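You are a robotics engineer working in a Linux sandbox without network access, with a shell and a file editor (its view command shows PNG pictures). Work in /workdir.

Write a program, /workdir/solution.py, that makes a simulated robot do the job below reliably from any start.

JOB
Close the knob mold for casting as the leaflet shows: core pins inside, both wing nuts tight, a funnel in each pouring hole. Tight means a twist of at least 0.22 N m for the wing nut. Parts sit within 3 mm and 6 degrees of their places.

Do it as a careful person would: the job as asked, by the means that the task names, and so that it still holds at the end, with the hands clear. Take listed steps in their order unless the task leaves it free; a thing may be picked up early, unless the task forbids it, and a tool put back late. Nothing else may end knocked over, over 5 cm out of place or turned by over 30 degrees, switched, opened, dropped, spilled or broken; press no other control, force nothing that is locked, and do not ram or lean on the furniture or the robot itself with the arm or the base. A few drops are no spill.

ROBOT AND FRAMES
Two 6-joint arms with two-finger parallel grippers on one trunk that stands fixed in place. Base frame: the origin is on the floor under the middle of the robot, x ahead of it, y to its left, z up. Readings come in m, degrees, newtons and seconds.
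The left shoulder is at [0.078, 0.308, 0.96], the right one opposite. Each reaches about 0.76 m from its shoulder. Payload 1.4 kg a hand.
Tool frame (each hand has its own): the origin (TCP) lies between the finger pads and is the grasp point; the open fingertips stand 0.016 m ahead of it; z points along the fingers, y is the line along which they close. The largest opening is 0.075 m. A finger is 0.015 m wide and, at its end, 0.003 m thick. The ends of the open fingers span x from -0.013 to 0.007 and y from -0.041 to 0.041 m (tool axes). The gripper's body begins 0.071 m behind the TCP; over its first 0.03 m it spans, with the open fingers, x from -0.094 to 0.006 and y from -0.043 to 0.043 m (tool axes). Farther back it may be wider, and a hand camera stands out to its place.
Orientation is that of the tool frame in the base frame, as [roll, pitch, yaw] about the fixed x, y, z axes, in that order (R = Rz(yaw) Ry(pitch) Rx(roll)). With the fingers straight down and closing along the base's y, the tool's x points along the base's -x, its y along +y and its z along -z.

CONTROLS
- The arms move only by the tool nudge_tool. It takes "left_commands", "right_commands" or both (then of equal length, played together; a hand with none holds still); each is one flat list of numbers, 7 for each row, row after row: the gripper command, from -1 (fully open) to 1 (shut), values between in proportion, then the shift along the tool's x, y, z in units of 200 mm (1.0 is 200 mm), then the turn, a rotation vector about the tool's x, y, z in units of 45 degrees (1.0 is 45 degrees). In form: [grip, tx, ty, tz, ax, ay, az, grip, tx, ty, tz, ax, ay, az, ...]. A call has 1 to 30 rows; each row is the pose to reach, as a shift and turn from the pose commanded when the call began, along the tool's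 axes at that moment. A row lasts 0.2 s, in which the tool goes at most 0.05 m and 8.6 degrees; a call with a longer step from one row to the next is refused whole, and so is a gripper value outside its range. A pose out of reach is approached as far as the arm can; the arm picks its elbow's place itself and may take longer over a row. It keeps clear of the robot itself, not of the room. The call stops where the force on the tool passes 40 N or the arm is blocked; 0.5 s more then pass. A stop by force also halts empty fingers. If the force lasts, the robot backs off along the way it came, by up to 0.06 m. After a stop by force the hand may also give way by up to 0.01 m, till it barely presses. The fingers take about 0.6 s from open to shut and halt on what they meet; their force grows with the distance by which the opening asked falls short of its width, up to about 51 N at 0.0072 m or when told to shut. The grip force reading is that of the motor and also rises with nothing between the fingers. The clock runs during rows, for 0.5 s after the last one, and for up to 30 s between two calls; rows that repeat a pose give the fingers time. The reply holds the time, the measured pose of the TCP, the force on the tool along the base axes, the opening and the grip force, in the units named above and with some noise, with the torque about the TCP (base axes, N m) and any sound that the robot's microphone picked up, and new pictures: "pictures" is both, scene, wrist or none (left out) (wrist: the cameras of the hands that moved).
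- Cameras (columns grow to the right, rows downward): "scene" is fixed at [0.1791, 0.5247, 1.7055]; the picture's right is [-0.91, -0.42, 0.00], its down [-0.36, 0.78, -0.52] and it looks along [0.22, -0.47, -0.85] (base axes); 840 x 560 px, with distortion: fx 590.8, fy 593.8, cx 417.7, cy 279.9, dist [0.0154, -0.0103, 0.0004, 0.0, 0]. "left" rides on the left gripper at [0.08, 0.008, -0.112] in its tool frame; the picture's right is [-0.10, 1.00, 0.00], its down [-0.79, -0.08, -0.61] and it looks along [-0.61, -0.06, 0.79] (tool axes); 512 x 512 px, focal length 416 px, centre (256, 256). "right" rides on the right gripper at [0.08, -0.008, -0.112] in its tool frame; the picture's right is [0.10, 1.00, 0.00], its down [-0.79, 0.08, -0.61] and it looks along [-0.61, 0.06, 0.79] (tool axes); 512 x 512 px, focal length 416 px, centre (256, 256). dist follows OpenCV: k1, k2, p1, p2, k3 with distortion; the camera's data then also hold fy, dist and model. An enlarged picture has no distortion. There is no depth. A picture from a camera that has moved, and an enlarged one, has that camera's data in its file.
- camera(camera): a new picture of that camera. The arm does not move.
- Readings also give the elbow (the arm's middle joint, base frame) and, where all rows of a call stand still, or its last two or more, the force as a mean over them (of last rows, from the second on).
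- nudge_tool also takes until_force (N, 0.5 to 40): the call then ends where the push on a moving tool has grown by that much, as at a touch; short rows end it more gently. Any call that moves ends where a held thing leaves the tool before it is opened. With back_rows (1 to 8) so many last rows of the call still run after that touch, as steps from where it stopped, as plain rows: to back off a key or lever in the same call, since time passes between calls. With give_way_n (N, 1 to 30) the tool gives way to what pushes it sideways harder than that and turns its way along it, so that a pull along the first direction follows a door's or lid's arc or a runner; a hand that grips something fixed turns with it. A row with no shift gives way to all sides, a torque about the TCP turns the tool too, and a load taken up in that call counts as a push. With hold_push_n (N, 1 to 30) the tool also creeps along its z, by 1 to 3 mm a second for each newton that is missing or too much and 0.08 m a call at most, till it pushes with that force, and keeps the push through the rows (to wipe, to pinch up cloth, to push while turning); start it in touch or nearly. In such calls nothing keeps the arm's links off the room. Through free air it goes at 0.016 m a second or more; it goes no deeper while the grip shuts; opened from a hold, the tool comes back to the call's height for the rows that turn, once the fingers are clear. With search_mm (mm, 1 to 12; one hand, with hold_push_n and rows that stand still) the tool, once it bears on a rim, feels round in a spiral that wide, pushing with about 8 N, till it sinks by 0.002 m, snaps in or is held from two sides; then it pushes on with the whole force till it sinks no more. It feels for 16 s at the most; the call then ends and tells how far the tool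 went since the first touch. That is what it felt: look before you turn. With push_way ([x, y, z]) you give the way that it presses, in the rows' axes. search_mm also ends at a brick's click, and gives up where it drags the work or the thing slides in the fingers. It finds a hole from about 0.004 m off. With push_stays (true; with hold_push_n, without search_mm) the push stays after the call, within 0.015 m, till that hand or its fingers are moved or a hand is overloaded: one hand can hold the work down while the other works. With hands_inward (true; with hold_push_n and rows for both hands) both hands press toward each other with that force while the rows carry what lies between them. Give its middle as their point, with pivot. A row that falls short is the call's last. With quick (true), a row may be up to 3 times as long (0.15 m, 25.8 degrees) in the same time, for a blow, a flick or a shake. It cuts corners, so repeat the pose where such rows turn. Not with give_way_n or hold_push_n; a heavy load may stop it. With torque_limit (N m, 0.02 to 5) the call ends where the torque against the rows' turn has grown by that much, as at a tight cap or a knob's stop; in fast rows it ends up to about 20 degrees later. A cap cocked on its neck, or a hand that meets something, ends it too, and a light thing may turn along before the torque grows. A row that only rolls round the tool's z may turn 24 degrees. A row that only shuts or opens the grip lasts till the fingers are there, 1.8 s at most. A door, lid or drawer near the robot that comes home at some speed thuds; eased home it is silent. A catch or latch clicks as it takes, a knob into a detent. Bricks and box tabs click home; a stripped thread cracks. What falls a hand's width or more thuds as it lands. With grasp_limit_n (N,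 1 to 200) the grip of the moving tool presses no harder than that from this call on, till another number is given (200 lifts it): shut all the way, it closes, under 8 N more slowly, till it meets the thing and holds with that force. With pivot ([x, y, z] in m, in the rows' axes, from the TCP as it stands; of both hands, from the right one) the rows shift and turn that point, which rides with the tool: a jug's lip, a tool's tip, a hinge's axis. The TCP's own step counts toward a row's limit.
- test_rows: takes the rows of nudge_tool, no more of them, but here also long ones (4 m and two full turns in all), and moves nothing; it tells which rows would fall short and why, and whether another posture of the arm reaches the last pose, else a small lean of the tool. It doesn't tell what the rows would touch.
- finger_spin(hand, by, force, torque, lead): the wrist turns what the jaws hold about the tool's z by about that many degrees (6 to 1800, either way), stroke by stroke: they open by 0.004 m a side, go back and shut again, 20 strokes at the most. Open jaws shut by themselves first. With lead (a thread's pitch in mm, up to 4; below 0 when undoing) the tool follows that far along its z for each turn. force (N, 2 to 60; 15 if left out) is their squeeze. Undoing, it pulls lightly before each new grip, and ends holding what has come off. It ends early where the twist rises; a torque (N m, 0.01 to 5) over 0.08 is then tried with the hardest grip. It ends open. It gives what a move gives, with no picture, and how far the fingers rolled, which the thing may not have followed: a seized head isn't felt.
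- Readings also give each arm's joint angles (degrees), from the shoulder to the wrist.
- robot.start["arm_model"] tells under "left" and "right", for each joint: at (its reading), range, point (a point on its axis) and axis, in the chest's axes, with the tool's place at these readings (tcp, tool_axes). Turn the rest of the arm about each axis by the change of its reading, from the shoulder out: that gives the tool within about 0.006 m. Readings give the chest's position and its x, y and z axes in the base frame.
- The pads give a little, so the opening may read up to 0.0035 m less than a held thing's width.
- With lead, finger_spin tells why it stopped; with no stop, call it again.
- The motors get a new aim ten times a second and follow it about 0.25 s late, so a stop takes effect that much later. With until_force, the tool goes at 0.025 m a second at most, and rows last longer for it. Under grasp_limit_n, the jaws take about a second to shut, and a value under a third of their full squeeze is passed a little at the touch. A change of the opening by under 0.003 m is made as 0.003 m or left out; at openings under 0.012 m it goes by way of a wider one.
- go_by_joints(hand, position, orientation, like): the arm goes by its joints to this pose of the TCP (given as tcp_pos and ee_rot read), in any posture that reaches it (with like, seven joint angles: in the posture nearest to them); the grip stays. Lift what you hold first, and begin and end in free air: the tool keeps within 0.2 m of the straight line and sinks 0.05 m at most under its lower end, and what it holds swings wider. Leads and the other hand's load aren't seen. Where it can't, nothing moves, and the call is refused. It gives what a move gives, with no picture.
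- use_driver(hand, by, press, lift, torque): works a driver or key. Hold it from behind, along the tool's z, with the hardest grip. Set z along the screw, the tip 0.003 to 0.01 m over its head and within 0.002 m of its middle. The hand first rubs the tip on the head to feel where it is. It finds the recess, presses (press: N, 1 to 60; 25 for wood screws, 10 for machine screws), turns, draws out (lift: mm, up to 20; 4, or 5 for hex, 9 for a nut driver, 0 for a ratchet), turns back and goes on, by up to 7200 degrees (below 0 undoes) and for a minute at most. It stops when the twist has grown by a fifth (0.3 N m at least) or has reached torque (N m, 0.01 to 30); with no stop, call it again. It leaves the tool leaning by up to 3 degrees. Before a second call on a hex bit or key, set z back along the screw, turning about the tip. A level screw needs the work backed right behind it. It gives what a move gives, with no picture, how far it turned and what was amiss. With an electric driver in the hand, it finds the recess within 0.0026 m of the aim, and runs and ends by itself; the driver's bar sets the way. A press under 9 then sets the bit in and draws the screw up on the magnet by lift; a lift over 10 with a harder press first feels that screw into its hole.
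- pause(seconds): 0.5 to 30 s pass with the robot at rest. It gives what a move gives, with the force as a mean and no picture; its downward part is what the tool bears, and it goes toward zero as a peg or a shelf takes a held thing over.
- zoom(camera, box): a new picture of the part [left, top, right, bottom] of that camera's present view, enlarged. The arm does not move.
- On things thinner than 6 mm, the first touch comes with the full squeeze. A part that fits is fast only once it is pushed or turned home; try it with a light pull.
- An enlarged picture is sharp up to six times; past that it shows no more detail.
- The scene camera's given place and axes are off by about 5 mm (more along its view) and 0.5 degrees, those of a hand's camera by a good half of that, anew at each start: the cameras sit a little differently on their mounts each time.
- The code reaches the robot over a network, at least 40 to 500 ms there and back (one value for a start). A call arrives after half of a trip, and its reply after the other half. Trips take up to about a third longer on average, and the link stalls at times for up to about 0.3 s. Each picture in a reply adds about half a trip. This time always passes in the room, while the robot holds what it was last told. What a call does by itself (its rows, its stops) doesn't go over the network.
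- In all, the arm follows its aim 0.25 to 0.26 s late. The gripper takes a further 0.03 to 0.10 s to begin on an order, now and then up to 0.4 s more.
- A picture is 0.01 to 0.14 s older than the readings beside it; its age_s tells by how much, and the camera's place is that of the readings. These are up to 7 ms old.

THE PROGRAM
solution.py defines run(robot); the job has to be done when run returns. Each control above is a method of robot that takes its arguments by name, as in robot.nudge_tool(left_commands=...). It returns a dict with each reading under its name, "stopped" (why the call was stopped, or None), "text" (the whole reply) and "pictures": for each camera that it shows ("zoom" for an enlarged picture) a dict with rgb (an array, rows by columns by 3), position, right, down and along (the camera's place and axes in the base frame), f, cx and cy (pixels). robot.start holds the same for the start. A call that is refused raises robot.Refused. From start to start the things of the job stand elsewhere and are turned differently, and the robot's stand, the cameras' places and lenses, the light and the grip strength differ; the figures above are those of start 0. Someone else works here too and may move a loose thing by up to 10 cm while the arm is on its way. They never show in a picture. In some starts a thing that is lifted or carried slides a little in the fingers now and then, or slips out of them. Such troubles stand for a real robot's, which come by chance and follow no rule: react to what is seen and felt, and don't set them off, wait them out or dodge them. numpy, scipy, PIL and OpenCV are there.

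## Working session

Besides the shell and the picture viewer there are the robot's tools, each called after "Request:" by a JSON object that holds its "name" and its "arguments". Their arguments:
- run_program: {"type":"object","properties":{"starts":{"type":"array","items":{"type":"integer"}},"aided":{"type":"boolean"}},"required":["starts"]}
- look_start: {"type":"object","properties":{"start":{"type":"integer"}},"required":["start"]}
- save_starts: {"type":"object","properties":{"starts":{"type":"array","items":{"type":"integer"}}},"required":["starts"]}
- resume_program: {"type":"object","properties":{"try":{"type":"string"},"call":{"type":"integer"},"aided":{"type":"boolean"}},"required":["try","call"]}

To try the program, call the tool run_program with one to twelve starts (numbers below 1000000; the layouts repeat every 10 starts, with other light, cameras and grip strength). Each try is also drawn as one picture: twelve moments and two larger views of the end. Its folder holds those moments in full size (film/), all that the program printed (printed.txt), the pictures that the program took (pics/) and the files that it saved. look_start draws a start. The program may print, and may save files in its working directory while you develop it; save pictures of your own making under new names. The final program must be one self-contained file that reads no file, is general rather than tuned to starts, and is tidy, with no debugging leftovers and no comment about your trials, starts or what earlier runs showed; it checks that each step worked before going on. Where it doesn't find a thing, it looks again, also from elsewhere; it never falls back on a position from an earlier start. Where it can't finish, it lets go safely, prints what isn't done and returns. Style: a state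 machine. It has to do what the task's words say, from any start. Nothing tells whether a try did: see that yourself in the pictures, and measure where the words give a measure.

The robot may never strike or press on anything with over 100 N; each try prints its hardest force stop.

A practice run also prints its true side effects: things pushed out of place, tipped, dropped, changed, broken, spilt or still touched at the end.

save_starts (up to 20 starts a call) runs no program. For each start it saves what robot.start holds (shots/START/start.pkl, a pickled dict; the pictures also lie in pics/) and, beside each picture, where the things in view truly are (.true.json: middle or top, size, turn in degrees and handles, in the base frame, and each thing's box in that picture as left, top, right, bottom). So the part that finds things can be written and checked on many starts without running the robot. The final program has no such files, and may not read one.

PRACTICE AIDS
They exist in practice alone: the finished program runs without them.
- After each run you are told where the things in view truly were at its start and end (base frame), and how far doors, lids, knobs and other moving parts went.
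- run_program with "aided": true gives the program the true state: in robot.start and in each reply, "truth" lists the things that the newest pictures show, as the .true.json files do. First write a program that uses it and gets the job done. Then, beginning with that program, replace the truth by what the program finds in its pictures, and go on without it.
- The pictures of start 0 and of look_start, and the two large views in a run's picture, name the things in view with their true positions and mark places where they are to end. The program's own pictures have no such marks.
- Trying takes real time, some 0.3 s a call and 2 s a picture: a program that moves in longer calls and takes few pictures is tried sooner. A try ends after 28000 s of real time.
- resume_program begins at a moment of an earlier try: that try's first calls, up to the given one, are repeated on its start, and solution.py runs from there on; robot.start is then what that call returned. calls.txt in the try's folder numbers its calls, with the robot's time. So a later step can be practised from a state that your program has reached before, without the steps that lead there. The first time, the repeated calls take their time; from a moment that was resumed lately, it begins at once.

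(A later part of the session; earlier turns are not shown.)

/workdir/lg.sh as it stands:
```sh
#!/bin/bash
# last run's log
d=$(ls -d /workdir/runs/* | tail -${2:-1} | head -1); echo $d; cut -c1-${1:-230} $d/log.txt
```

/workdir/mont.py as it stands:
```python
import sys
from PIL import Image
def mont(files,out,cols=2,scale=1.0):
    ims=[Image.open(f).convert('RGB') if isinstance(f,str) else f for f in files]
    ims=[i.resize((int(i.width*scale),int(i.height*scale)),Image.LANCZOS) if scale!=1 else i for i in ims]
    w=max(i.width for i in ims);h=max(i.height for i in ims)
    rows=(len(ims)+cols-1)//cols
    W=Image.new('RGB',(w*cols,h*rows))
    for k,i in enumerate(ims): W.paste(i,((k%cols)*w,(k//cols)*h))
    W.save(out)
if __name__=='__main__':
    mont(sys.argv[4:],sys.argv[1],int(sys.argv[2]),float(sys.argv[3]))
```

```bash
cd /workdir && cat src/i_plan.py src/k_cell.py
```

```text
# ---------------------------------------------------------------- choosing arm, grasp and way

def strain(arm, poses):
    """A cost for working at each pose of the tool, infinite where the arm can't."""
    room = np.minimum(arm.room(poses), arm.room(raised(poses, 25 * MM)) + 2 * DEG) / DEG
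    lean = np.arccos(np.clip(-poses[..., 2, 2], -1, 1)) / DEG
    return np.where((room < 3) | (lean > 66), np.inf, np.maximum(14 - room, 0) ** 2 / 40 + (lean / 35) ** 2)


class Station:
    """A place where a part is taken up or let go: for each arm and grasp, the best pose of the tool and its cost."""

    def __init__(self, arms, relief, grasps, poses, costs=0.0, slant=30, slack=0.0, judge=None):
        tools = np.asarray(poses)[:, None] @ np.array([grasp.pose for grasp in grasps])
        level = np.abs(tools[..., 2, 1]) < np.sin(slant * DEG)
        table = np.array([np.where(level, strain(arm, tools), np.inf) for arm in arms]) + np.reshape(costs, (-1, 1))
        openings = np.array([grasp.opening for grasp in grasps])
        for opening in set(openings):
            asked = np.isfinite(table).any(0) & (openings == opening)
            table[:, asked] += relief.crowding(raised(tools[asked], slack), opening)
        if judge:
            for costs, arm in zip(table, arms):
                asked = np.isfinite(costs)
                costs[asked] += judge(arm, tools[asked], np.asarray(poses)[np.nonzero(asked)[0]])
        self.costs, best = table.min(1), table.argmin(1)
        self.tools, self.parts = tools[best, np.arange(len(grasps))], np.asarray(poses)[best]


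class Leg:
    """One carry: an arm takes the part with the tool at one pose and lets it go with the tool at another."""

    def __init__(self, arm, grasp, take, put, part, final):
        self.arm, self.grasp, self.take, self.put, self.part, self.final = arm, grasp, take, put, part, final


def flattest(kind, T):
    """The pose of a lying part that is free to roll, rolled so that the axis it is pinched along is level."""
    if not (kind.round or kind is NUT) or not 25 * DEG < tilt(T) < 155 * DEG:
        return T
    side, axis = unit(np.cross(EZ, T[:3, 2])), T[:3, 2]
    pinched = frame(np.column_stack([np.cross(side, axis), side, axis]), T[:3, 3])
    return pinched @ turn(EZ, np.pi / 2) if kind is NUT else pinched


def equals(kind, T):
    """All the poses that a part at T could be said to have."""
    T = flattest(kind, T)
    return T @ (kind.twins[::12] if kind.round and 25 * DEG < tilt(T) < 155 * DEG else kind.twins)


def free_spots(relief, kind, arms):
    """Places on the mat with room for the part: (pose of the spot, its cost), a few turns at each of a few places."""
    x, y, yaw = (a.ravel() for a in np.meshgrid(np.arange(-0.14, 0.14, 0.015), np.arange(-0.3, 0.31, 0.015),
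                                                np.arange(12) * np.pi / 6))
    half = np.ptp(apply(kind.rests[0][0], kind.corners), axis=0)[:2] / 2
    footprint = np.array([(u, v, 0) for u in np.linspace(-1, 1, 13) * half[0] for v in np.linspace(-1, 1, 5) * half[1]])
    spots = np.tile(np.eye(4), (len(x), 1, 1))
    spots[:, :3, :3], spots[:, 0, 3], spots[:, 1, 3] = Rotation.from_euler('z', yaw).as_matrix(), x, y
    on_mat = (np.abs(footprint @ spots[:, :2, :3].transpose(0, 2, 1) + spots[:, None, :2, 3]) < (0.15, 0.32)).all((1, 2))
    spots, yaw = relief.board @ spots[on_mat], yaw[on_mat]
    gaps = relief.gaps(spots, footprint)
    clutter = cv2.GaussianBlur(np.clip(relief.height - MAT_Z, 0, 0.05), (0, 0), 18)[relief._cells(spots[:, :3, 3])]
    chosen = []
    for arm in arms:
        reach = np.linalg.norm(spots[:, :2, 3] - arm.chain.foot[:2], axis=1)
        cost = np.where(gaps[:, 1] < -MM, np.inf, 300 * clutter + (gaps[:, 2] < -MM) + ((reach - 0.39) / 0.08) ** 2)
        for angle in set(yaw):
            left = np.where(yaw == angle, cost, np.inf)
            for _ in range(3):
                best = left.argmin()
                if np.isfinite(left[best]):
                    chosen.append((spots[best], min(0.3 * left[best], 3.0)))
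                left[np.linalg.norm(spots[:, :2, 3] - spots[best, :2, 3], axis=1) < 0.09] = np.inf
    return chosen


def plan_carry(arms, relief, kind, grasps, source, goal, goal_costs=None):
    """The first leg of the cheapest way from one station to another, by way of the mat where need be."""
    extra = np.array([grasp.cost for grasp in grasps])
    ending = goal.costs + np.where([grasp.final for grasp in grasps], 0, np.inf)
    options = [(ending, goal, True)]
    if (source.costs + extra + ending).min() > 9:
        stops = []
        for spot, spot_cost in free_spots(relief, kind, arms):
            for rest, puts in kind.rests:
                take = Station(arms, relief, grasps, equals(kind, spot @ rest))
                poses = [T for put in puts for T in equals(kind, spot @ put)]
                put = take if len(puts) == 1 else Station(arms, relief, grasps, poses, [2 * tilt(T) for T in poses])
                stops.append((take, put, spot_cost + 6))
        onward = ending
        for _ in range(3):
            options[1:] = [(put.costs + cost + (take.costs + extra + onward).min(), put, False)
                           for take, put, cost in stops]
            onward = np.min([costs for costs, _, _ in options], axis=0)
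    costs, station, final = min(options, key=lambda option: (source.costs + extra + option[0]).min())
    total = source.costs + extra + costs
    best = np.unravel_index(total.argmin(), total.shape)
    if not np.isfinite(total[best]):
        return None
    leg = Leg(arms[best[0]], grasps[best[1]], source.tools[best], station.tools[best], station.parts[best], final)
    leg.cost = float(total[best])
    leg.start = source.parts[best]
    return leg


# ---------------------------------------------------------------- the two arms at the table

def tool_turn(yaw, pitch=0.0, roll=0.0):
    """The tool pointing down, leant by pitch toward its camera's far side and by roll sideways."""
    return turn(EZ, yaw * DEG) @ turn(EY, -pitch * DEG) @ turn(EX, roll * DEG) @ turn(EY, np.pi)


def note(*words):
    pass


def trace(tag, view, items):
    pass


class Cell:
    """Both arms and all that is known to stand on the table; moves the arms clear of it."""

    def __init__(self, robot):
        self.robot = robot
        self.arms = [Arm(robot, hand) for hand in ('left', 'right')]
        self.things = []
        self.board = self.base = None
        self.working = set(self.arms)

    def relief(self, *without):
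        held = [arm.load[0] for arm in self.arms if arm.load]
        return Relief([t for t in self.things if t not in without and t not in held], self.board.pose)

    def screen(self, view):
        view.screens += [(t, t.shape, t.pose, 0.5 * MM) for t in self.things if t.kind is not BOARD]
        return view

    # -- moving

    def route(self, arm, T, relief):
        """Joint angles that lead to a pose: up, across and down, no higher than need be."""
        points = gripper_points(round(arm.opening(), 3))[::2]
        if arm.load:
            thing, hold = arm.load
            points = np.vstack([points, apply(hold, thing.kind.corners), apply(hold, thing.kind.shape.edges[::3, :3])])
        start = arm.pose()
        low, high = arm.chain.range.T + ((4 * DEG,), (-4 * DEG,))
        best = None
        for lift in np.arange(0, 0.3, 0.025):
            level = min(start[2, 3], T[2, 3]) + lift
            a, b = (raised(P, max(0.0, level - P[2, 3])) for P in (start, T))
            up, down = np.clip(arm.line(start, a), low, high), np.clip(arm.line(T, b), low, high)
            count = int(np.abs(down[-1] - up[-1]).max() / (3 * DEG)) + 2
            across = np.linspace(up[-1], down[-1], count)
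            gap_ = relief.gaps([arm.pose(q) for q in across], points)[:, 2].min()
            if best is None or gap_ > best[0]:
                best = gap_, [*up[:-1], *across[::2], *down[::-1], arm.joints(T)]
            if gap_ > 15 * MM:
                break
        return best[1]

    def travel(self, arm, T, relief=None):
        for other in self.working - {arm}:
            self.park(other)
        self.working.add(arm)
        return arm.play(arm.lead(self.route(arm, T, relief or self.relief())))

    def park(self, arm):
        side = np.sign(arm.chain.foot[1])
        T = shift(0.26, 0.48 * side, 1.0) @ tool_turn(35 * side)
        if self.board:
            path = self.route(arm, T, self.relief())
        else:
            path = arm.line(arm.pose(), T)
        arm.play(arm.lead(path))
        self.working.discard(arm)

    # -- looking

    def outlooks(self, arm, target, distances, relief, pixel=(0, -0.2)):
        """Poses of the tool from which its camera has a point in view."""
        way = arm.mount[:3, :3] @ unit((*pixel, 1))
        poses = np.array([shift(*target) @ tool_turn(yaw, pitch, roll) @ shift(*-(arm.mount[:3, 3] + distance * way))
                          for yaw in range(-180, 180, 20) for pitch in range(-30, 31, 15) for roll in (-25, 0, 25)
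                          for distance in distances])
        poses = poses[arm.room(poses) > 8 * DEG]
        points = gripper_points(0.075)[::2]
        return poses[relief.gaps(poses, points)[:, 2] > 30 * MM]

    def calibrate(self, arm):
        """Learn where the arm and its camera truly are from pictures of the base."""
        base, relief = self.base, self.relief()
        relief.floor(0.86)
        poses = self.outlooks(arm, base.middle(), (0.26, 0.34), relief)
        joints = arm.joints(poses)
        apart = np.full(len(poses), np.inf)
        sightings, views, mount = [], [], arm.mount
        choice = np.abs(joints - np.median(joints, 0)).sum(1).argmin()
        for _ in range(10):
            apart = np.minimum(apart, np.linalg.norm((joints - joints[choice]) * (2, 2, 1.5, 1, 1, 0.6), axis=1))
            self.travel(arm, poses[choice], relief)
            view = arm.picture()
            views.append(view)
            turns = [base.pose @ turn(EZ, angle * DEG) for angle in range(-8, 9, 2)]
            starts = search_pose(view, BASE.shape, turns, 0.05 if len(sightings) < 2 else 0.025, level=False, keep=3)
            fits = [fit_pose([view], BASE.shape, T, spread(15, 4), 6 * MM) for _, T in starts]
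            fit = max(fits, key=lambda f: f.support, default=None)
            if fit and fit.support > 0.5:
                sightings.append((arm.read(), inv(view.pose) @ fit.pose))
                misses = arm.calibrate(sightings, base.pose)
                if (misses < 2).sum() >= 6:
                    break
            choice = apart.argmax()
        for view in views:
            view.pose, view.screens = mount, []
        fit = fit_pose(views, finger_lines(arm.opening()), np.eye(4), spread(3, 0.3), 6 * MM)
        arm.mount = shift(*-fit.pose[:3, 3]) @ mount
        misses = arm.calibrate(sightings, base.pose)
        note(arm.hand, 'mount', fit.support, gap(fit.pose, np.eye(4)), arm.errors[:6] / DEG, arm.errors[6:], misses)

    def spot(self, arm, thing, radius):
        """Look at a resting thing from where the hand is, and note where it lies."""
        view = self.screen(arm.picture(thing.corners(radius)))
        kind, middle = thing.kind, thing.middle()
        turns = [0] if kind.round and tilt(thing.pose) < 15 * DEG else (0, -5, 5, -10, 10)
        if kind is NUT:
            turns = range(0, 360, 10)
        poses = [shift(*middle) @ turn(EZ, angle * DEG) @ shift(*-middle) @ thing.pose for angle in turns]
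        if kind is NUT:
            poses = [shift(*middle[:2], MAT_Z) @ turn(EZ, a * DEG) @ kind.grounded(b) for a in turns for b in (0, 90, 117)]
        fits = [fit_pose([view], kind.shape, T, spread((20, 20, 1.0), 8 if kind is NUT else (0.7, 0.7, 10)), 3 * MM, own=thing)
                for _, T in search_pose(view, kind.shape, poses, radius, own=thing, keep=2)]
        fit = max(fits, key=lambda f: f.support, default=None)
        if fit:
            note('spot', kind.name, fit.support, fit.count, gap(fit.pose, thing.pose))
            trace('spot', view, [(kind.shape, fit.pose)])
        if fit is None or fit.support < 0.5:
            return False
        thing.pose = fit.pose
        return True

    def mold(self):
        """The base and all that is seated on it, as one shape."""
        shape = Shape().join(BASE.shape, np.eye(4))
        for thing in self.things:
            if thing.seat is not None:
                shape.join(thing.kind.shape, thing.seat)
        return shape

    def move_base(self, T):
        self.base.pose = T
        for thing in self.things:
            if thing.seat is not None:
                thing.pose = T @ thing.seat

    def spot_mold(self, views, radius=0.0, doubt=5.0):
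        shape, start = self.mold(), self.base.pose
        for view in views:
            view.screens = [s for s in view.screens if not isinstance(s[0], Thing)]
            view.screens += [(t, t.shape, t.pose, 1.0 * MM) for t in self.things
                             if t.seat is None and t.kind not in (BOARD, BASE)]
        starts = [start]
        if radius:
            turns = [start @ turn(EZ, angle * DEG) for angle in range(-6, 7, 2)]
            starts = [T for _, T in search_pose(views[0], shape, turns, radius, keep=2)]
        prior = spread(doubt * np.array([1, 1, 0.6]), doubt * np.array([0.2, 0.2, 0.6]))
        fits = [fit_pose(views, shape, T, prior, min(3, 1 + doubt) * MM) for T in starts]
        fit = max(fits, key=lambda f: f.support, default=None)
        if fit:
            (fit.support < 0.75 or fit.count < 150 or norm(gap(fit.pose, start)[:3]) > 1.5 * MM) and note('mold', fit.support, fit.count, gap(fit.pose, start))
        if fit is None or fit.support < 0.4:
            return False
        self.move_base(fit.pose)
        for view in views:
            view.screens = [s for s in view.screens if not isinstance(s[0], Thing)]
            self.screen(view)
        return True

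    def spot_load(self, arm, views, radius=0.0):
        """Measure how the thing in the fingers sits."""
        thing, hold = arm.load
        tool = arm.pose()
        thing.pose = tool @ hold
        if thing.kind in (PINK, TEAL):
            thing.shape = thing.kind.shape.squeezed(min(1.0, (arm.opening() + 0.2 * MM) / (56 * MM)))
        starts = [thing.pose]
        if radius:
            poses = [tool @ turn(EY, angle * DEG) @ hold for angle in (0, -6, 6)]
            starts += [T for _, T in search_pose(views[-1], thing.shape, poses, radius, thing, level=False, keep=2)]
        prior = spread((3, 1.5, 3), (3, 5, 3), tool[:3, :3])
        fits = [fit_pose(views, thing.shape, T, prior, (4 if radius else 2) * MM, thing, thing.pose) for T in starts]
        fit = max(fits, key=lambda f: f.support)
        step = gap(fit.pose, thing.pose)
        (norm(step[:3]) > MM or fit.support < 0.8) and note('load', fit.support, fit.count, np.r_[step[:3] @ tool[:3, :3], step[3:] @ tool[:3, :3]])
        if fit.support < 0.4:
            return False
        thing.pose, arm.load = fit.pose, (thing, inv(tool) @ fit.pose)
        return True
```

```bash
cd /workdir && cat devkit.py mlib.py m4lib.py m6lib.py m7.py replay.py dev.py lay.py tplan.py
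```

```text
# ---- development only
import pickle
from PIL import Image
np.set_printoptions(precision=2, suppress=True, linewidth=200)
_T = {'n': 0, 'robot': None, 'calls': 0, 'clock': 0}
def _f(w):
    if isinstance(w, np.ndarray) and w.shape == (6,) and np.abs(w).max() < 3.2 and np.abs(w[:3]).max() < 0.12: return str(np.r_[w[:3] / MM, w[3:] / DEG].round(1))
    if isinstance(w, (float, np.floating)): return '%.3g' % w
    return str(w)
def note(*words):
    with open('log.txt', 'a') as f: f.write('[%d %.0fs] ' % (_T['calls'], _T['clock']) + ' '.join(' '.join(_f(w) for w in words).split()).replace('[ ', '[') + '\n')
def trace(tag, view, items):
    img = view.rgb.copy()
    for k, (shape, T) in enumerate(items):
        keep = view.screens; view.screens = [s for s in keep if not isinstance(s[0], Thing)]
        W = apply(T, view.visible(shape, T)[0]); view.screens = keep
        for u, v in view.project(W): cv2.circle(img, (int(u * 16), int(v * 16)), 13, [(255, 0, 0), (0, 255, 0), (255, 255, 0), (0, 0, 255), (255, 0, 255), (0, 255, 255)][k % 6], -1, cv2.LINE_AA, 4)
    _T['n'] += 1
    Image.fromarray(img).save('t%04d_%03d_%s.jpg' % (_T['calls'], _T['n'], tag), quality=88)
class Spy:
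    def __init__(s, robot): s.r = robot; s.start = robot.start; s.Refused = robot.Refused; s.truth = robot.start.get('truth'); _T['robot'] = s; record('start', {}, robot.start)
    def __getattr__(s, name):
        def call(**k):
            r = getattr(s.r, name)(**k); _T['calls'] += 1; _T['clock'] = r.get('clock', _T['clock']); s.last = r
            if r.get('truth'): s.truth = r['truth']
            record(name, k, r)
            extra = [l for l in r['text'].split('\n') if not any(l.startswith(p) for p in ('clock', 'left_', 'right_', 'chest', 'head pan', 'left joints', 'right joints'))] if name not in ('camera', 'zoom') else []
            if r.get('stopped') or extra: note('   <%s>' % name, {a: b for a, b in k.items() if 'commands' not in a}, ' / '.join(extra)[:300])
            return r
        return call
KN = {'pink mold half': PINK, 'teal mold half': TEAL, 'clamp plate': PLATE, 'core pin': PIN, 'small funnel': FUNNEL, 'wing nut': NUT, 'clamp base': BASE}
def thing_of(e):
    k = KN[e['name']]; T = turn(EZ, e['yaw'] * DEG) @ turn(EX, e['tilt'] * DEG); T[:3, 3] = np.array(e['centre']) - T[:3, :3] @ k.middle; return Thing(k, T)
def from_truth(cell, L):
    b = [e for e in L if 'base' in e['name']][0]['centre']
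    cell.board = Thing(BOARD, shift(b[0] + 0.01, b[1], MAT_Z))
    cell.things = [thing_of(e) for e in L if e['name'] in KN] + [cell.board, Thing(LEAFLET, shift(b[0] + 0.22, b[1], TABLE_Z))]
    cell.base = [t for t in cell.things if t.kind is BASE][0]; cell.base.pose[2, 3] = MAT_Z
def truth_of(name):
    return [(np.array(e['centre']) / MM).round(1).tolist() + [e.get('yaw'), e.get('tilt')] for e in _T['robot'].truth if name in e['name']]
def saved_layout():
    import os, re
    return pickle.load(open('/workdir/layouts.pkl', 'rb'))[int(re.search(r'start(\d+)', os.getcwd()).group(1)) % 10]
def record(name, k, r):
    if _T.get('replay'): return
    r = dict(r); r['pictures'] = {c: {**p, 'rgb': cv2.imencode('.png', np.ascontiguousarray(p['rgb']), [cv2.IMWRITE_PNG_COMPRESSION, 1])[1]} for c, p in (r.get('pictures') or {}).items()}
    with open('tape.pkl', 'ab') as f: pickle.dump((name, k, r), f)
def save(cell,tag):
    st={'arms':[{k:v for k,v in a.__dict__.items() if k in('errors','mount','aim','friction','droop','droop_gain','grip')} for a in cell.arms],
        'load':[(cell.things.index(a.load[0]),a.load[1]) if a.load else None for a in cell.arms],'working':[a in cell.working for a in cell.arms],
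        'things':[(t.kind.name,t.pose,t.seat) for t in cell.things],'calls':_T['calls'],'start':{k:v for k,v in cell.robot.start.items()}}
    pickle.dump(st,open(f'state_{tag}.pkl','wb')); tag[1:].isdigit() or note('SAVED',tag)
def restore(robot,path):
    st=pickle.load(open(path,'rb')); now=robot.start; robot.start=st['start']; cell=Cell(robot)
    K={k.name:k for k in (PINK,TEAL,PLATE,PIN,FUNNEL,NUT,BASE,BOARD,LEAFLET)}
    for n,p,s in st['things']: t=Thing(K[n],p); t.seat=s; cell.things.append(t)
    cell.base=[t for t in cell.things if t.kind is BASE][0]; cell.board=[t for t in cell.things if t.kind is BOARD][0]
    for a,d,l in zip(cell.arms,st['arms'],st['load']): a.__dict__.update(d); a.reply=now; a.load=(cell.things[l[0]],l[1]) if l else None
    cell.working={a for a,w in zip(cell.arms,st['working']) if w}; _T['calls']=st['calls']
    return cell
def seats(k):
    z=POCKET_FLOOR
    S={PINK:[(0,z)],PIN:[(-24,z+7),(24,z+7)],TEAL:[(0,z+24)],PLATE:[(0,z+52)],NUT:[(-82,88),(82,88)],FUNNEL:[(-24,z+45),(24,z+45)]}[k]
    return [shift(x*MM,0,z*MM) for x,z in S]
ENTRY={PINK:3,PIN:10.4,TEAL:5.4,PLATE:21,NUT:0,FUNNEL:17}
def tr(k): return truth_of(k.name.split()[-1] if k is not PINK and k is not TEAL else k.name)
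def plan(cell,t,free):
    k=t.kind; rel=cell.relief(t); c=apply(t.pose,k.corners); t.pose=raised(t.pose,-(c[:,2]-rel.height[rel._cells(c)]).min()); tw=PIN.twins if k is NUT else k.twins
    goal=Station(cell.arms,rel,k.grasps,[cell.base.pose@S@W for S in free for W in tw],slack=(12 if k is PLATE else 4)*MM)
    leg=plan_carry(cell.arms,rel,k,k.grasps,Station(cell.arms,rel,k.grasps,equals(k,t.pose)),goal)
    if leg: note('=====',k.name,leg.arm.hand,leg.cost,leg.final,'w',leg.grasp.width,'lean take',180-tilt(leg.take)/DEG,'put',180-tilt(leg.put)/DEG,'part tilt',tilt(leg.part)/DEG)
    return leg
def fetch(cell,t,free):
    for i in range(4):
        leg=plan(cell,t,free); arm=leg.arm; arm.grip=1-2*leg.grasp.opening/0.075
        t.pose=leg.start; old=t.pose; cell.travel(arm,raised(leg.take,0.05))
        if not cell.spot(arm,t,0.015):
            arm.glide(raised(arm.pose(),0.1)); cell.robot.camera(camera='scene')
            c=[thing_of(e) for e in cell.robot.truth if KN.get(e['name']) is t.kind]
            c=[x for x in c if all(norm(x.middle()-o.middle())>0.012 for o in cell.things if o is not t and o.kind is t.kind)]
            t.pose=min(c,key=lambda x:norm(x.middle()-t.middle())).pose; note('refound by truth'); continue
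        if t.kind.round and tilt(old)<0.3: T=shift(*(t.middle()-apply(old,t.kind.middle)))@leg.take; break
        P=min(equals(t.kind,t.pose),key=lambda P:norm(gap(P,old)[3:])); t.pose=min(t.pose@t.kind.twins,key=lambda Q:norm(gap(Q,P)[3:]))
        T=P@inv(old)@leg.take
        if norm(gap(T,leg.take)[3:])<12*DEG: break
    arm.glide(raised(T,0.03)); arm.reach(T,1.5*MM,2)
    arm.set_opening(0); note('closed',arm.opening(),arm.value('finger_force'),gap(arm.pose(),T))
    hold=inv(arm.pose())@t.pose; hold[1,3]-=apply(hold,t.kind.middle)[1]
    arm.load=(t,hold); arm.droop_gain[:]=0.8
    arm.glide(raised(arm.pose(),0.05)); t.pose=arm.pose()@hold
    v=cell.screen(arm.picture(t.corners(6*MM))); cell.spot_load(arm,[v],5*MM); trace('load',v,[(t.shape,t.pose)])
    return leg
def release(cell,arm,spare=0.012):
    t=arm.load[0]; t.pose=arm.pose()@arm.load[1]
    arm.set_opening(min(0.075,arm.opening()+spare)); arm.load=None; t.shape=t.kind.shape; arm.droop_gain[:]=0.8
    arm.glide(raised(arm.pose(),0.045))
def relay(cell,leg):
    arm=leg.arm; t,hold=arm.load; T=leg.part@inv(hold)
    cell.travel(arm,raised(T,0.03)); arm.glide(raised(T,0.008)); arm.glide(raised(T,-0.003),4*MM,free=False); note('relay',gap(arm.pose(),T),arm.value('ft_force'))
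    release(cell,arm); 
    if tilt(t.pose)<40*DEG: t.pose=levelled(t.pose); t.pose[2,3]=MAT_Z
    cell.spot(arm,t,0.015); note('truth',tr(t.kind))
def nearest(kind,T,goal):
    if kind.round or kind is NUT: return frame(aligning(T[:3,2],goal[:3,2])@T[:3,:3],goal[:3,3])
    return min((goal@W for W in kind.twins),key=lambda G:norm(gap(G,T)[3:]))
def look(cell,arm,t,first=False,tag='look'):
    t.pose=arm.pose()@arm.load[1]
    views=[cell.screen(arm.picture())]
    if t.kind not in (PINK,TEAL,PLATE): views.append(cell.screen(arm.picture(t.corners(14*MM))))
    cell.spot_mold(views,0.012 if first else 0); cell.spot_load(arm,views[-1:],4*MM if first else 0)
    trace(tag,views[-1],[(t.shape,t.pose),(cell.mold(),cell.base.pose)])
def hover(cell,arm,t,seat,P,off=(0,0,0)):
    k=t.kind; up=lambda mm:nearest(k,P,cell.base.pose@seat)@shift(z=mm*MM)
    cell.travel(arm,up(ENTRY[k]+25)@inv(arm.load[1])); look(cell,arm,t,True)
    sides=arm.sides(up(ENTRY[k])@inv(arm.load[1])); arm.droop_gain[:]=0.9
    for i in range(5):
        TT=shift(*off)@up(ENTRY[k]+3)@inv(arm.load[1]); arm.stroke(TT,sides); rd=gap(arm.pose(),TT); look(cell,arm,t)
        e=gap(t.pose,shift(*off)@up(ENTRY[k]+3)); note('hover',e,'read',rd[:3]/MM)
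        if norm(e[:2])<0.7*MM: break
    return up,sides
def begin(robot):
    robot=Spy(robot); cell=Cell(robot)
    for arm in cell.arms: cell.park(arm)
    from_truth(cell, saved_layout())
    for arm in cell.arms[::-1]: cell.calibrate(arm)
    save(cell,'cal'); return cell
def st(cell,arm,tag):
    cell.robot.camera(camera=arm.hand)
    n=[e for e in cell.robot.truth if e['name']=='wing nut' and e['centre'][2]>0.8]; b=[e for e in cell.robot.truth if 'base' in e['name']]
    note(tag,'tcp',(arm.pose()[:3,3]/MM).round(1).tolist(),'F',arm.value('ft_force').tolist(),'M',arm.value('wrist_torque').tolist(),[(e['centre'],e['yaw'],e['tilt']) for e in n+b])
def whirl(arm,centre,least=0):
    """tool poses round a nut, by roll from +105 to -105"""
    out=unit((centre-arm.chain.foot)*(1,1,0)); leans=np.arange(least,36,2.0); rolls=np.arange(105,-106,-15)
    base=heading(out)/DEG
    pose=lambda roll,lean:shift(*centre)@turn(np.cross(out,EZ),lean*DEG)@tool_turn(base+roll)@shift(x=XOFF*MM,z=-0.015)
    P=np.array([[pose(r,l) for l in leans] for r in rolls])
    ok=np.minimum(arm.room(P),arm.room(raised(P,0.02))+2*DEG)>4*DEG
    need=np.where(ok.any(1),leans[ok.argmax(1)],np.nan)
    need=np.where(np.isnan(need),least,need)
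    return np.array([pose(r,l) for r,l in zip(rolls,need)])
XOFF=3
def goals(cell,k):
    done={t.kind:t.seat for t in cell.things if t.seat is not None}
    flat=lambda S:frame(turn(EZ,wrap(heading(S[:3,0]),np.pi))[:3,:3],(S[0,3],S[1,3],0))
    P=np.eye(4)
    if k in (PIN,TEAL): P=flat(done[PINK])
    if k is FUNNEL: P=moved(flat(done[PLATE]),0.3*gap(flat(done[TEAL]),flat(done[PLATE])))
    if k is PLATE: P=moved(np.eye(4),0.4*gap(flat(done[TEAL]),np.eye(4)))
    taken=[t.seat for t in cell.things if t.seat is not None and t.kind is k]
    return [P@S for S in seats(k) if all(norm(gap(S,Q)[:2])>0.01 for Q in taken)]
def look(cell,arm,t,first=False,tag='look',doubt=1.0):
    t.pose=arm.pose()@arm.load[1]
    views=[cell.screen(arm.picture())]
    if t.kind not in (PINK,TEAL,PLATE): views.append(cell.screen(arm.picture(t.corners(14*MM))))
    cell.spot_load(arm,views[-1:],4*MM if first else 0); cell.spot_mold(views,0.012 if first else 0,5 if first else doubt)
    trace(tag,views[-1],[(t.shape,t.pose),(cell.mold(),cell.base.pose)])
def wiggle(arm,T,r=1.5*MM,yaw=0.0):
    path=[shift(r*f*np.cos(a),r*f*np.sin(a))@moved(T,np.r_[0,0,0,0,0,yaw*f*np.sin(a/2)]) for a,f in zip(np.arange(14)*np.pi/3,[.5,.7,1,1,1,1,1,1,1,1,.8,.6,.3,0])]
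    return arm.play(arm.lead(arm.joints(np.array(path))),free=False)
def insert(cell,arm,t,seat,P):
    k=t.kind; H=ENTRY[k]; block=k in (PINK,TEAL,PLATE)
    up=lambda mm:nearest(k,P,cell.base.pose@seat)@shift(z=mm*MM)
    tool=lambda mm:up(mm)@inv(arm.load[1])
    err=lambda:np.r_[(inv(up(0))@arm.pose()@arm.load[1])[:3,3],rotvec((inv(up(0))@arm.pose()@arm.load[1])[:3,:3])]
    sides=arm.sides(tool(H))
    for attempt in range(3):
        if block:
            hs=[raised(shift(*(tool(H)[:3,1]*d))@tool(H),MAT_Z+0.125-up(H)[2,3]) for d in (-0.05,0.05)]
            A=max(hs,key=arm.room)
        else: A=tool(H+22)
        cell.travel(arm,raised(A,0.015)); arm.stroke(A,sides,15*MM); look(cell,arm,t,True,'aside')
        if block: cell.travel(arm,tool(H+25))
        arm.droop_gain[:]=0.9
        for i in range(4):
            arm.stroke(tool(H+3),sides); look(cell,arm,t); e=err(); note('hover',e)
            if norm(e[:2])<0.9*MM and (i or norm(e[:2])<0.5*MM): break
        arm.stroke(tool(H-6),sides,26*MM,free=False); e=err(); note('down',e,arm.value('ft_force').tolist())
        if e[2]>(H-min(H,4)*0.6)*MM:
            wiggle(arm,tool(H-7),1.5*MM,1*DEG if block else 0); e=err(); note('wiggled',e,arm.value('ft_force').tolist())
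        if e[2]<(H-min(H,4)*0.6)*MM: break
    T=shift(*(arm.pose()[:2,3]-tool(0)[:2,3]))@tool(-7 if k is not PLATE else 3)
    arm.glide(T,5*MM,free=False); note('seat',err(),arm.value('ft_force').tolist())
    if err()[2]>(1.2 if k is not PLATE else 7)*MM:
        wiggle(arm,raised(T,-8*MM),1*MM); note('pushed',err(),arm.value('ft_force').tolist())
    look(cell,arm,t,doubt=2); note('seen',err(),tr(k))
    arm.play([arm.read()],free=False); release(cell,arm); t.pose=up(0)
    v=cell.screen(arm.picture()); cell.spot_mold([v],0.006); t.pose=up(0)
    if not block: v=cell.screen(arm.picture(t.corners(0.02))); cell.spot_mold([v],doubt=1); t.pose=up(0)
    f=fit_pose([v],k.shape,t.pose,spread(2,2),3*MM,t); D=inv(up(0))@f.pose
    note('PLACED',k.name,f.support,np.r_[D[:3,3],rotvec(D[:3,:3])],tr(k),truth_of('base'))
    trace('placed',v,[(k.shape,f.pose),(cell.mold(),cell.base.pose)])
    t.seat=inv(cell.base.pose)@t.pose@shift(D[0,3],D[1,3])@turn(EZ,heading(D[:3,0]))
def do(cell,k):
    for t in [t for t in cell.things if t.kind is k and t.seat is None]:
        free=goals(cell,k)
        for i in range(4):
            leg=fetch(cell,t,free)
            if leg.final: break
            relay(cell,leg)
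        seat=min(free,key=lambda S:norm((cell.base.pose@S)[:3,3]-leg.part[:3,3]))
        insert(cell,leg.arm,t,seat,leg.part)
        if k is NUT: return t,leg.arm
def seats(k):
    z=POCKET_FLOOR
    S={PINK:[(0,z)],PIN:[(-24,z+7.8),(24,z+7.8)],TEAL:[(0,z+23.7)],PLATE:[(0,z+51.7)],NUT:[(-82,84),(82,84)],FUNNEL:[(-24,z+45),(24,z+45)]}[k]
    return [shift(x*MM,0,z*MM) for x,z in S]
ENTRY[NUT]=4; ENTRY[PINK]=4
def nutpose(cell,arm,t):
    v=cell.screen(arm.picture()); cell.spot_mold([v],0.006); 
    z=cell.screen(arm.picture(t.corners(12*MM)))
    c=search_pose(z,NUT.shape,[t.pose@turn(EZ,a*DEG) for a in range(0,180,10)],3*MM,t,keep=2)
    f=max((fit_pose([z],NUT.shape,T,spread((0.5,0.5,3),(1,1,8)),2*MM,t,frame(T[:3,:3],t.pose[:3,3])) for _,T in c),key=lambda f:f.support)
    D=inv(cell.base.pose)@f.pose; note('nut',f.support,(D[:3,3]/MM).round(1).tolist(),heading(f.pose[:3,0])/DEG); trace('nut',z,[(NUT.shape,f.pose),(cell.mold(),cell.base.pose)])
    t.seat=frame(turn(EZ,heading(D[:3,0]))[:3,:3],(*t.seat[:2,3],D[2,3])); t.pose=cell.base.pose@t.seat
def run(robot):
    robot=Spy(robot); cell=restore(robot,'/workdir/runs/022_start27/state_clamp.pkl')
    for t in cell.things:
        if t.kind in(PINK,TEAL,PLATE): t.seat=seats(t.kind)[0]@shift(-0.0007,0)
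    cell.move_base(cell.base.pose)
    t,arm=do(cell,NUT); t.seat[:2,3]=np.sign(t.seat[0,3])*0.082,0; save(cell,'nut')
    arm.grip=1-2*0.026/0.075
    for n in range(14):
        z=max(0.084-0.000625*n,0.0767); c=(cell.base.pose@shift(t.seat[0,3],0,z+0.009))[:3,3]
        P=whirl(arm,c)
        if n==0:
            w=heading(t.pose[:3,0]); i=[i for i in range(len(P)) if 65<((heading(P[i][:3,1])-w)/DEG)%180<125][0]; P=P[i:]; note('first',i)
            cell.travel(arm,raised(P[0],0.022))
        else: arm.play(arm.lead(arm.joints(np.array([old[-2],raised(old[-2],0.022),*raised(P[-3::-2],0.022)]))),quick=True)
        arm.glide(P[0],12*MM); save(cell,'s%d'%n)
        r=arm.play(arm.lead(arm.joints(P[1:])),free=False,quick=True,torque_limit=0.2); st(cell,arm,n); old=P
        if r: break
        if n%4==1: nutpose(cell,arm,t)
"""python3 replay.py runs/NNN_startS [lastcall]: run the present solution.py on the recorded replies; output in /workdir/rp/..."""
import sys,os,pickle,shutil,cv2,runpy
def tape(run):
    with open(f'{run}/tape.pkl','rb') as f:
        while True:
            try: name,k,r=pickle.load(f)
            except EOFError: return
            for p in r['pictures'].values(): p['rgb']=cv2.imdecode(p['rgb'],-1)
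            yield name,k,r
class End(BaseException): pass
class Robot:
    class Refused(Exception): pass
    def __init__(s,run,last): s.t=tape(run); s.start=next(s.t)[2]; s.n=0; s.last=last
    def __getattr__(s,name):
        def call(**k):
            s.n+=1; e=next(s.t,None)
            if e is None or s.n>s.last: raise End('end')
            if e[0]!=name and {e[0],name}!={'zoom','camera'}: raise End(f'diverged at {s.n}: {e[0]} vs {name}')
            r=e[2]
            if e[0]!=name: p=list(r['pictures'].values())[0]; r['pictures']={'zoom':p,k['camera']:p}
            return r
        return call
if __name__=='__main__':
    run=os.path.abspath(sys.argv[1]); out='/workdir/rp/'+os.path.basename(run)
    shutil.rmtree(out,ignore_errors=True); os.makedirs(out); os.chdir(out)
    g=runpy.run_path('/workdir/solution.py'); g['_T']['replay']=True
    try: g['run'](Robot(run,int(sys.argv[2]) if len(sys.argv)>2 else 1e9))
    except End as e: print(e)
"""dev helpers: load src modules into one namespace"""
import glob, json, pickle, os, sys
from PIL import Image
from mont import mont
for f in sorted(glob.glob('/workdir/src/[a-y]_*.py')):
    exec(compile(open(f).read(), f, 'exec'), globals())
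np.set_printoptions(precision=2, suppress=True, linewidth=160)
def loadpic(path):
    d=json.load(open(path.replace('.png','.json'))); d['rgb']=np.array(Image.open(path).convert('RGB')); return d
def draw(view, items, img=None, scale=1, r=1):
    img=view.rgb.copy() if img is None else img
    if scale!=1 and img.shape[0]==view.rgb.shape[0]: img=cv2.resize(img,None,fx=scale,fy=scale,interpolation=cv2.INTER_CUBIC)
    for k,(shape,T) in enumerate(items):
        P=view.visible(shape,T)[0]
        if not len(P): continue
        uv=(view.project(apply(T,P))+0.5)*scale-0.5
        for u,v in uv: cv2.circle(img,(int(u*16),int(v*16)),int(16*r),[(255,0,0),(0,255,0),(255,255,0),(0,0,255),(255,0,255),(0,255,255)][k%6],-1,cv2.LINE_AA,4)
    return img
def show(imgs,cols=2,scale=1.0,out='/workdir/v/a.png'):
    mont([Image.fromarray(i) for i in imgs],out,cols,scale)
def fmt(d): return np.r_[d[:3]/MM,d[3:]/DEG]
import json,glob,pickle
def truth(s):
    out={}
    for f in sorted(glob.glob(f'/workdir/shots/{s}/pics/*.true.json')):
        t=json.load(open(f)); t=t if isinstance(t,list) else t['things']
        for e in t: out[(e['name'],tuple(e['centre']))]=e
    return list(out.values())
if __name__=='__main__':
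  for s in range(10):
    seen={}
    for k in (s,s+10):
        for e in truth(k): seen[(e['name'],tuple(round(c,2) for c in e['centre']))]=e
    print('--',s, ' | '.join(f"{e['name'].split()[0] if 'clamp' not in e['name'] else e['name'].split()[1]} {e['centre'][0]*1000:.0f},{e['centre'][1]*1000:.0f} z{e['foot_top_z'][0]*1000-700:.0f} y{e['yaw']:.0f} t{e['tilt']}" for e in sorted(seen.values(),key=lambda e:e['name']) if 'foot_top_z' in e))
def layout(s):
    seen={}
    for k in (s%10,s%10+10):
        for e in truth(k): seen[(e['name'],tuple(round(c,2) for c in e['centre']))]=e
    return list(seen.values())
from dev import *
import lay,sys
class R: pass
KN={'pink mold half':PINK,'teal mold half':TEAL,'clamp plate':PLATE,'core pin':PIN,'small funnel':FUNNEL,'wing nut':NUT,'clamp base':BASE}
def thing_of(e):
    k=KN[e['name']]; T=turn(EZ,e['yaw']*DEG)@turn(EX,e['tilt']*DEG); T[:3,3]=np.array(e['centre'])-T[:3,:3]@k.middle; return Thing(k,T)
def things_of(L):
    th=[thing_of(e) for e in L if e['name'] in KN]
    b=[e for e in L if 'board' in e['name']][0]['centre']; board=Thing(BOARD,shift(b[0],b[1],MAT_Z))
    return th+[board,Thing(LEAFLET,shift(b[0]+0.21,b[1],TABLE_Z))],board
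def seats(k):
    z=POCKET_FLOOR
    S={PINK:[(0,z)],PIN:[(-24,z+6.6),(24,z+6.6)],TEAL:[(0,z+24)],PLATE:[(0,z+51.7)],NUT:[(-82,88),(82,88)],FUNNEL:[(-24,z+44.7),(24,z+44.7)]}[k]
    return [shift(x*MM,0,z*MM) for x,z in S]
if __name__=='__main__':
  for s in [int(a) for a in sys.argv[1:]] or range(10):
    r=R(); r.start=pickle.load(open(f'shots/{s}/start.pkl','rb')); arms=[Arm(r,h) for h in ('left','right')]
    th,board=things_of(lay.layout(s)); base=[t for t in th if t.kind is BASE][0]; print('==',s)
    for k in (PINK,PIN,TEAL,PLATE,NUT,FUNNEL):
        free=seats(k)
        for t in [t for t in th if t.kind is k]:
            out=''
            for n in range(4):
                t0=time.time(); rel=Relief([o for o in th if o is not t],board.pose)
                tw=PIN.twins if k is NUT else k.twins
                goal=Station(arms,rel,k.grasps,[base.pose@S@W for S in free for W in tw],slack=(12 if k is PLATE else 4)*MM)
                src=Station(arms,rel,k.grasps,equals(k,t.pose))
                leg=plan_carry(arms,rel,k,k.grasps,src,goal)
                if leg is None: out+=' FAIL src %.1f goal %.1f'%(src.costs.min(),goal.costs.min()); break
                ln=lambda T:'%.0f/%.0f r%.0f'%(np.arcsin(-T[2,0])/DEG,np.arcsin(T[2,1])/DEG,leg.arm.room(T)/DEG)
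                out+=f" {leg.arm.hand[0]} c{leg.cost:.0f} [{ln(leg.take)} > {ln(leg.put)}]"+('' if leg.final else ' @%.0f,%.0f t%.0f %.1fs'%(*(leg.part[:2,3]-board.pose[:2,3])/MM,tilt(leg.part)/DEG,time.time()-t0))
                t.pose=leg.part
                if leg.final:
                    i=np.argmin([norm((base.pose@S)[:3,3]-t.pose[:3,3]) for S in free]); free.pop(i)
                    if k is NUT: t.pose=raised(t.pose,-13*MM)
                    break
                if k is NUT and tilt(t.pose)<0.6: t.pose=levelled(t.pose); t.pose[2,3]=MAT_Z
            print('  ',k.name[:6],out)
```

View /workdir/start0/pics/000_scene.png

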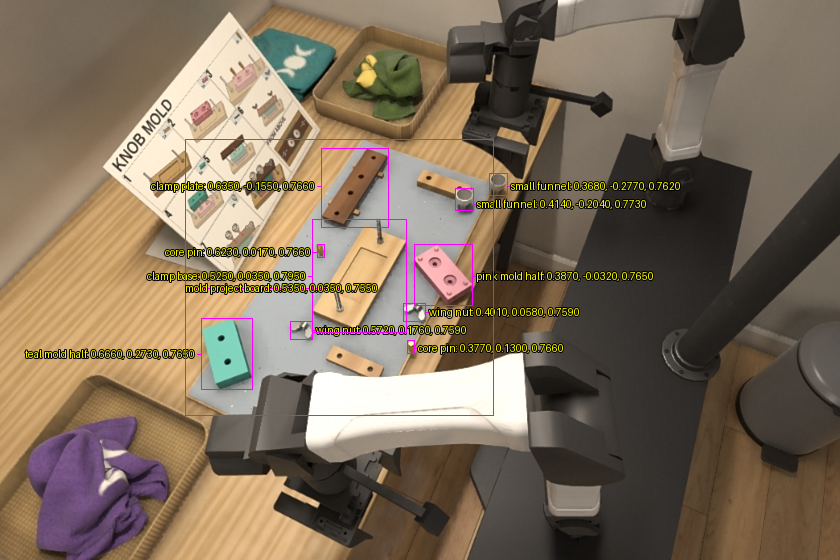

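```bash
cd /workdir && ls runs | tail -12 && ./lg.sh 200 | tail -50; du -sh runs rp; df -h /workdir | tail -1
```

```text
014_start27
015_start27
016_start27
017_start27
018_start27
019_start27
020_start27
021_start27
022_start27
023_start27
024_start27
025_start27
[192 377s] mold 0.866 566 [-1.4 0.2 -3.5 -0.2 -0.1 -0.2]
[195 381s] load 0.792 155 [1.1 0.3 -1.3 -0.6 1.2 -0.2]
[195 381s] hover [0.2 0.7 8. 0.4 1.4 -0.1]
[198 384s] load 0.804 156 [0.6 0.1 -0.9 0.1 0.5 0.1]
[198 384s] hover [-2. 0.5 7.9 -0.2 0.6 0. ]
[201 387s] hover [-0.3 -1.3 8.1 -0.1 0.4 0.1]
[204 391s] hover [0.1 -0.2 7.4 0. -0.7 0.2]
[205 394s] down [0.6 0.7 6.5 0.5 0.4 -0.1] [2.4, -2.9, 10.0]
[206 398s] wiggled [-0.3 1.5 7.4 1. -0.1 -0. ] [1.4, -1.6, 6.0]
[210 401s] load 0.862 155 [-1.4 -0.3 1.7 0.6 -0.6 0.3]
[213 405s] load 0.794 154 [-0. 0.1 0. -0.5 0. -0.4]
[213 405s] hover [-1.2 -0.3 5.9 0.4 0.2 0.5]
[216 409s] hover [1.7 -0.2 7.5 -0.2 -0.6 -0.2]
[219 412s] load 0.869 155 [0.7 0.1 -1.1 -0.1 -0.6 0.3]
[219 412s] hover [-0.3 0.8 7.9 0.1 -0.4 -0.4]
[220 416s] down [0.4 0.8 5.4 0.1 0.2 -0.1] [-0.1, -0.5, 6.6]
[221 420s] wiggled [-0.4 1.3 6.1 1. -0.2 0.1] [2.0, -1.7, 4.2]
[228 427s] hover [-0.5 0.2 7.6 0.3 0. -0.2]
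[231 431s] hover [-0.5 -1. 6.6 -0.3 0.1 0.1]
[234 434s] load 0.838 156 [1.3 0.1 -1.7 0. 0.6 0.2]
[234 434s] hover [-1.3 -0.3 9. -0. 0.5 -0.2]
[237 438s] load 0.817 155 [-1.5 -0.2 1.9 0.1 -0.7 -0.3]
[237 438s] hover [1.1 0.9 5.2 -0.1 -0.7 0.3]
[238 442s] down [-0.8 0.4 1. 0.4 0.5 0.1] [-0.7, 1.5, 4.4]
[239 443s] seat [-1.1 0.6 0.5 0.3 0.4 0.1] [0.4, 0.2, 7.3]
[241 443s] seen [-1. 0.9 1.6 0. -0.9 -0.2] [[376.0, 167.0, 847.0, -90.0, 0], [274.0, 84.0, 759.0, -11.0, 90]]
[245 447s] mold 0.939 343 [0.2 0.7 1.8 0.2 -0.1 -0. ]
[246 447s] PLACED wing nut 0.81 [-1.1 0.7 2.1 -1.4 0.3 0.7] [[376.0, 167.0, 847.0, -90.0, 0], [274.0, 84.0, 759.0, -11.0, 90]] [[375.0, 85.0, 795.0, -91.0, 0]]
[246 447s] SAVED nut
[246 447s] first 0
[250 461s] 0 tcp [378.5, 169.5, 858.9] F [2.9, -2.0, 0.1] M [-0.03, 0.07, 0.1] [([0.376, 0.167, 0.846], 95.0, 0), ([0.375, 0.085, 0.795], -91.0, 0)]
[254 471s] 1 tcp [378.6, 169.6, 858.3] F [1.1, -0.1, 0.2] M [-0.1, 0.01, 0.09] [([0.376, 0.167, 0.846], -85.0, 0), ([0.375, 0.085, 0.795], -91.0, 0)]
[256 471s] nut 0.819 [-82.4, 0.3, 84.6] -85.9
[260 482s] 2 tcp [378.7, 169.6, 856.6] F [3.1, -1.0, 0.5] M [-0.06, 0.06, 0.08] [([0.376, 0.167, 0.845], 95.0, 0), ([0.375, 0.085, 0.795], -91.0, 0)]
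[264 491s] 3 tcp [378.9, 169.7, 855.9] F [4.0, -3.0, 0.6] M [-0.06, 0.08, 0.04] [([0.376, 0.167, 0.844], -86.0, 0), ([0.375, 0.085, 0.795], -91.0, 0)]
[268 501s] 4 tcp [378.8, 169.4, 856.0] F [2.2, -1.7, 1.1] M [-0.03, 0.02, 0.08] [([0.376, 0.167, 0.844], 95.0, 0), ([0.375, 0.085, 0.795], -91.0, 0)]
[272 510s] 5 tcp [379.0, 169.7, 855.1] F [2.7, -1.8, -0.2] M [-0.11, 0.01, 0.06] [([0.376, 0.167, 0.843], -85.0, 0), ([0.375, 0.085, 0.795], -91.0, 0)]
[274 510s] nut 0.779 [-82.2, -0.2, 83.9] -85.3
[278 522s] 6 tcp [378.9, 169.0, 853.5] F [3.9, -1.8, 0.3] M [-0.01, 0.06, -0.02] [([0.376, 0.167, 0.843], 94.0, 0), ([0.375, 0.085, 0.795], -91.0, 0)]
[282 531s] 7 tcp [379.3, 169.6, 852.5] F [3.0, -2.4, -0.4] M [-0.02, 0.07, 0.07] [([0.376, 0.167, 0.842], -85.0, 0), ([0.375, 0.085, 0.795], -91.0, 0)]
[286 541s] 8 tcp [379.1, 168.8, 851.7] F [5.1, -2.3, -0.7] M [-0.03, 0.08, 0.1] [([0.376, 0.167, 0.841], 95.0, 0), ([0.375, 0.085, 0.795], -91.0, 0)]
[290 550s] 9 tcp [379.1, 168.3, 850.8] F [3.0, -1.6, -0.5] M [-0.01, 0.07, 0.08] [([0.376, 0.167, 0.841], -85.0, 0), ([0.375, 0.085, 0.795], -91.0, 0)]
[291 550s] mold 0.792 846 [-0. -0.2 -2.1 -0.6 -0.2 -0. ]
[292 550s] nut 0.816 [-81.9, -0.3, 83.2] -85
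[296 562s] 10 tcp [379.4, 168.7, 847.9] F [0.9, -0.1, 0.1] M [-0.01, -0.04, 0.07] [([0.376, 0.167, 0.84], 94.0, 0), ([0.375, 0.085, 0.795], -91.0, 0)]
[300 571s] 11 tcp [379.6, 168.9, 847.1] F [2.9, -1.8, 1.5] M [-0.03, 0.08, 0.07] [([0.376, 0.167, 0.839], -88.0, 0), ([0.375, 0.085, 0.795], -91.0, 0)]
[304 581s] 12 tcp [378.9, 167.9, 846.4] F [-0.9, -0.1, -0.4] M [-0.08, 0.01, 0.07] [([0.376, 0.167, 0.839], 94.0, 0), ([0.375, 0.085, 0.795], -91.0, 0)]
[308 591s] 13 tcp [379.2, 168.2, 847.1] F [2.4, -2.1, 1.1] M [-0.12, 0.07, 0.11] [([0.376, 0.167, 0.838], -85.0, 0), ([0.375, 0.085, 0.795], -91.0, 0)]
[309 591s] mold 0.743 832 [-0.1 -0.5 -1.6 -0.5 -0.3 -0. ]
[310 591s] nut 0.802 [-81.8, 0.1, 82.9] -85
775M	runs
40K	rp
/dev/vda        252G  2.3G   79G   3% /
```

```bash
cd /workdir && ls runs/025_start27/*.jpg | head -40 && cat fitdims.py && cat > t.py <<'E'
from dev import *
import glob
fs=sorted(glob.glob('runs/025_start27/t*.jpg'))
sel=[f for f in fs if 'load' in f][:1]+[f for f in fs if 'look' in f][:2]+[f for f in fs if 'spot' in f][:1]
print(sel)
mont([Image.open(f) for f in sel],'v/a.png',2,1.3)
E
python3 t.py
```

```text
runs/025_start27/t0168_001_spot.jpg
runs/025_start27/t0174_002_load.jpg
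runs/025_start27/t0181_003_spot.jpg
runs/025_start27/t0183_004_spot.jpg
runs/025_start27/t0188_005_load.jpg
runs/025_start27/t0192_006_aside.jpg
runs/025_start27/t0195_007_look.jpg
runs/025_start27/t0198_008_look.jpg
runs/025_start27/t0201_009_look.jpg
runs/025_start27/t0204_010_look.jpg
runs/025_start27/t0210_011_aside.jpg
runs/025_start27/t0213_012_look.jpg
runs/025_start27/t0216_013_look.jpg
runs/025_start27/t0219_014_look.jpg
runs/025_start27/t0225_015_aside.jpg
runs/025_start27/t0228_016_look.jpg
runs/025_start27/t0231_017_look.jpg
runs/025_start27/t0234_018_look.jpg
runs/025_start27/t0237_019_look.jpg
runs/025_start27/t0241_020_look.jpg
runs/025_start27/t0246_021_placed.jpg
runs/025_start27/t0256_022_nut.jpg
runs/025_start27/t0274_023_nut.jpg
runs/025_start27/t0292_024_nut.jpg
runs/025_start27/t0310_025_nut.jpg
from dev import *
from scipy.spatial import cKDTree
def fitdims(fn,p,obs,prior,reaches=(8,6,5,4,3,3,2.5,2.5),pw=1.0,shared=False):
    """obs: list of [view, T, T0, arg]"""
    keys=list(p); p0=dict(p)
    for reach in reaches:
        n=len(keys); N=n+6*(1 if shared else len(obs)); A=np.zeros((N,N)); b=np.zeros(N)
        cache={}
        for j,(v,T,T0,arg) in enumerate(obs):
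            if arg not in cache: cache[arg]=(fn(p,arg),[fn({**p,k:p[k]+1e-4},arg) for k in keys])
            sh,sh2=cache[arg]; jj=0 if shared else j
            miss,J,w,st=edge_terms(v,sh,T,reach); P,t,_=v.visible(sh,T); px,nn=v.normals(apply(T,P),t@T[:3,:3].T)
            Jf=np.zeros((len(miss),N)); Jf[:,n+6*jj:n+6*jj+6]=J
            for i,s2 in enumerate(sh2):
                P2=v.visible(s2,T)[0]; d,ix=cKDTree(P2).query(P); ok=d<1e-6
                Jf[ok,i]=((v.project(apply(T,P2[ix]))-px)*nn).sum(1)[ok]/1e-4
            w=w*trust(miss,st,reach); A+=Jf.T@(Jf*w[:,None]); b+=Jf.T@(w*miss)
            if not shared or j==0:
                sl=slice(n+6*jj,n+6*jj+6); A[sl,sl]+=prior; b[sl]+=prior@gap(T0,T)
        A[:n,:n]+=np.eye(n)*pw; b[:n]+=0.3*pw*np.array([p0[k]-p[k] for k in keys])
        x=np.linalg.solve(A,b)
        for i,k in enumerate(keys): p[k]+=x[i]
        for j,o in enumerate(obs): jj=0 if shared else j; o[1]=moved(o[1],x[n+6*jj:n+6*jj+6])
    return p
['runs/025_start27/t0174_002_load.jpg', 'runs/025_start27/t0195_007_look.jpg', 'runs/025_start27/t0198_008_look.jpg', 'runs/025_start27/t0168_001_spot.jpg']
```

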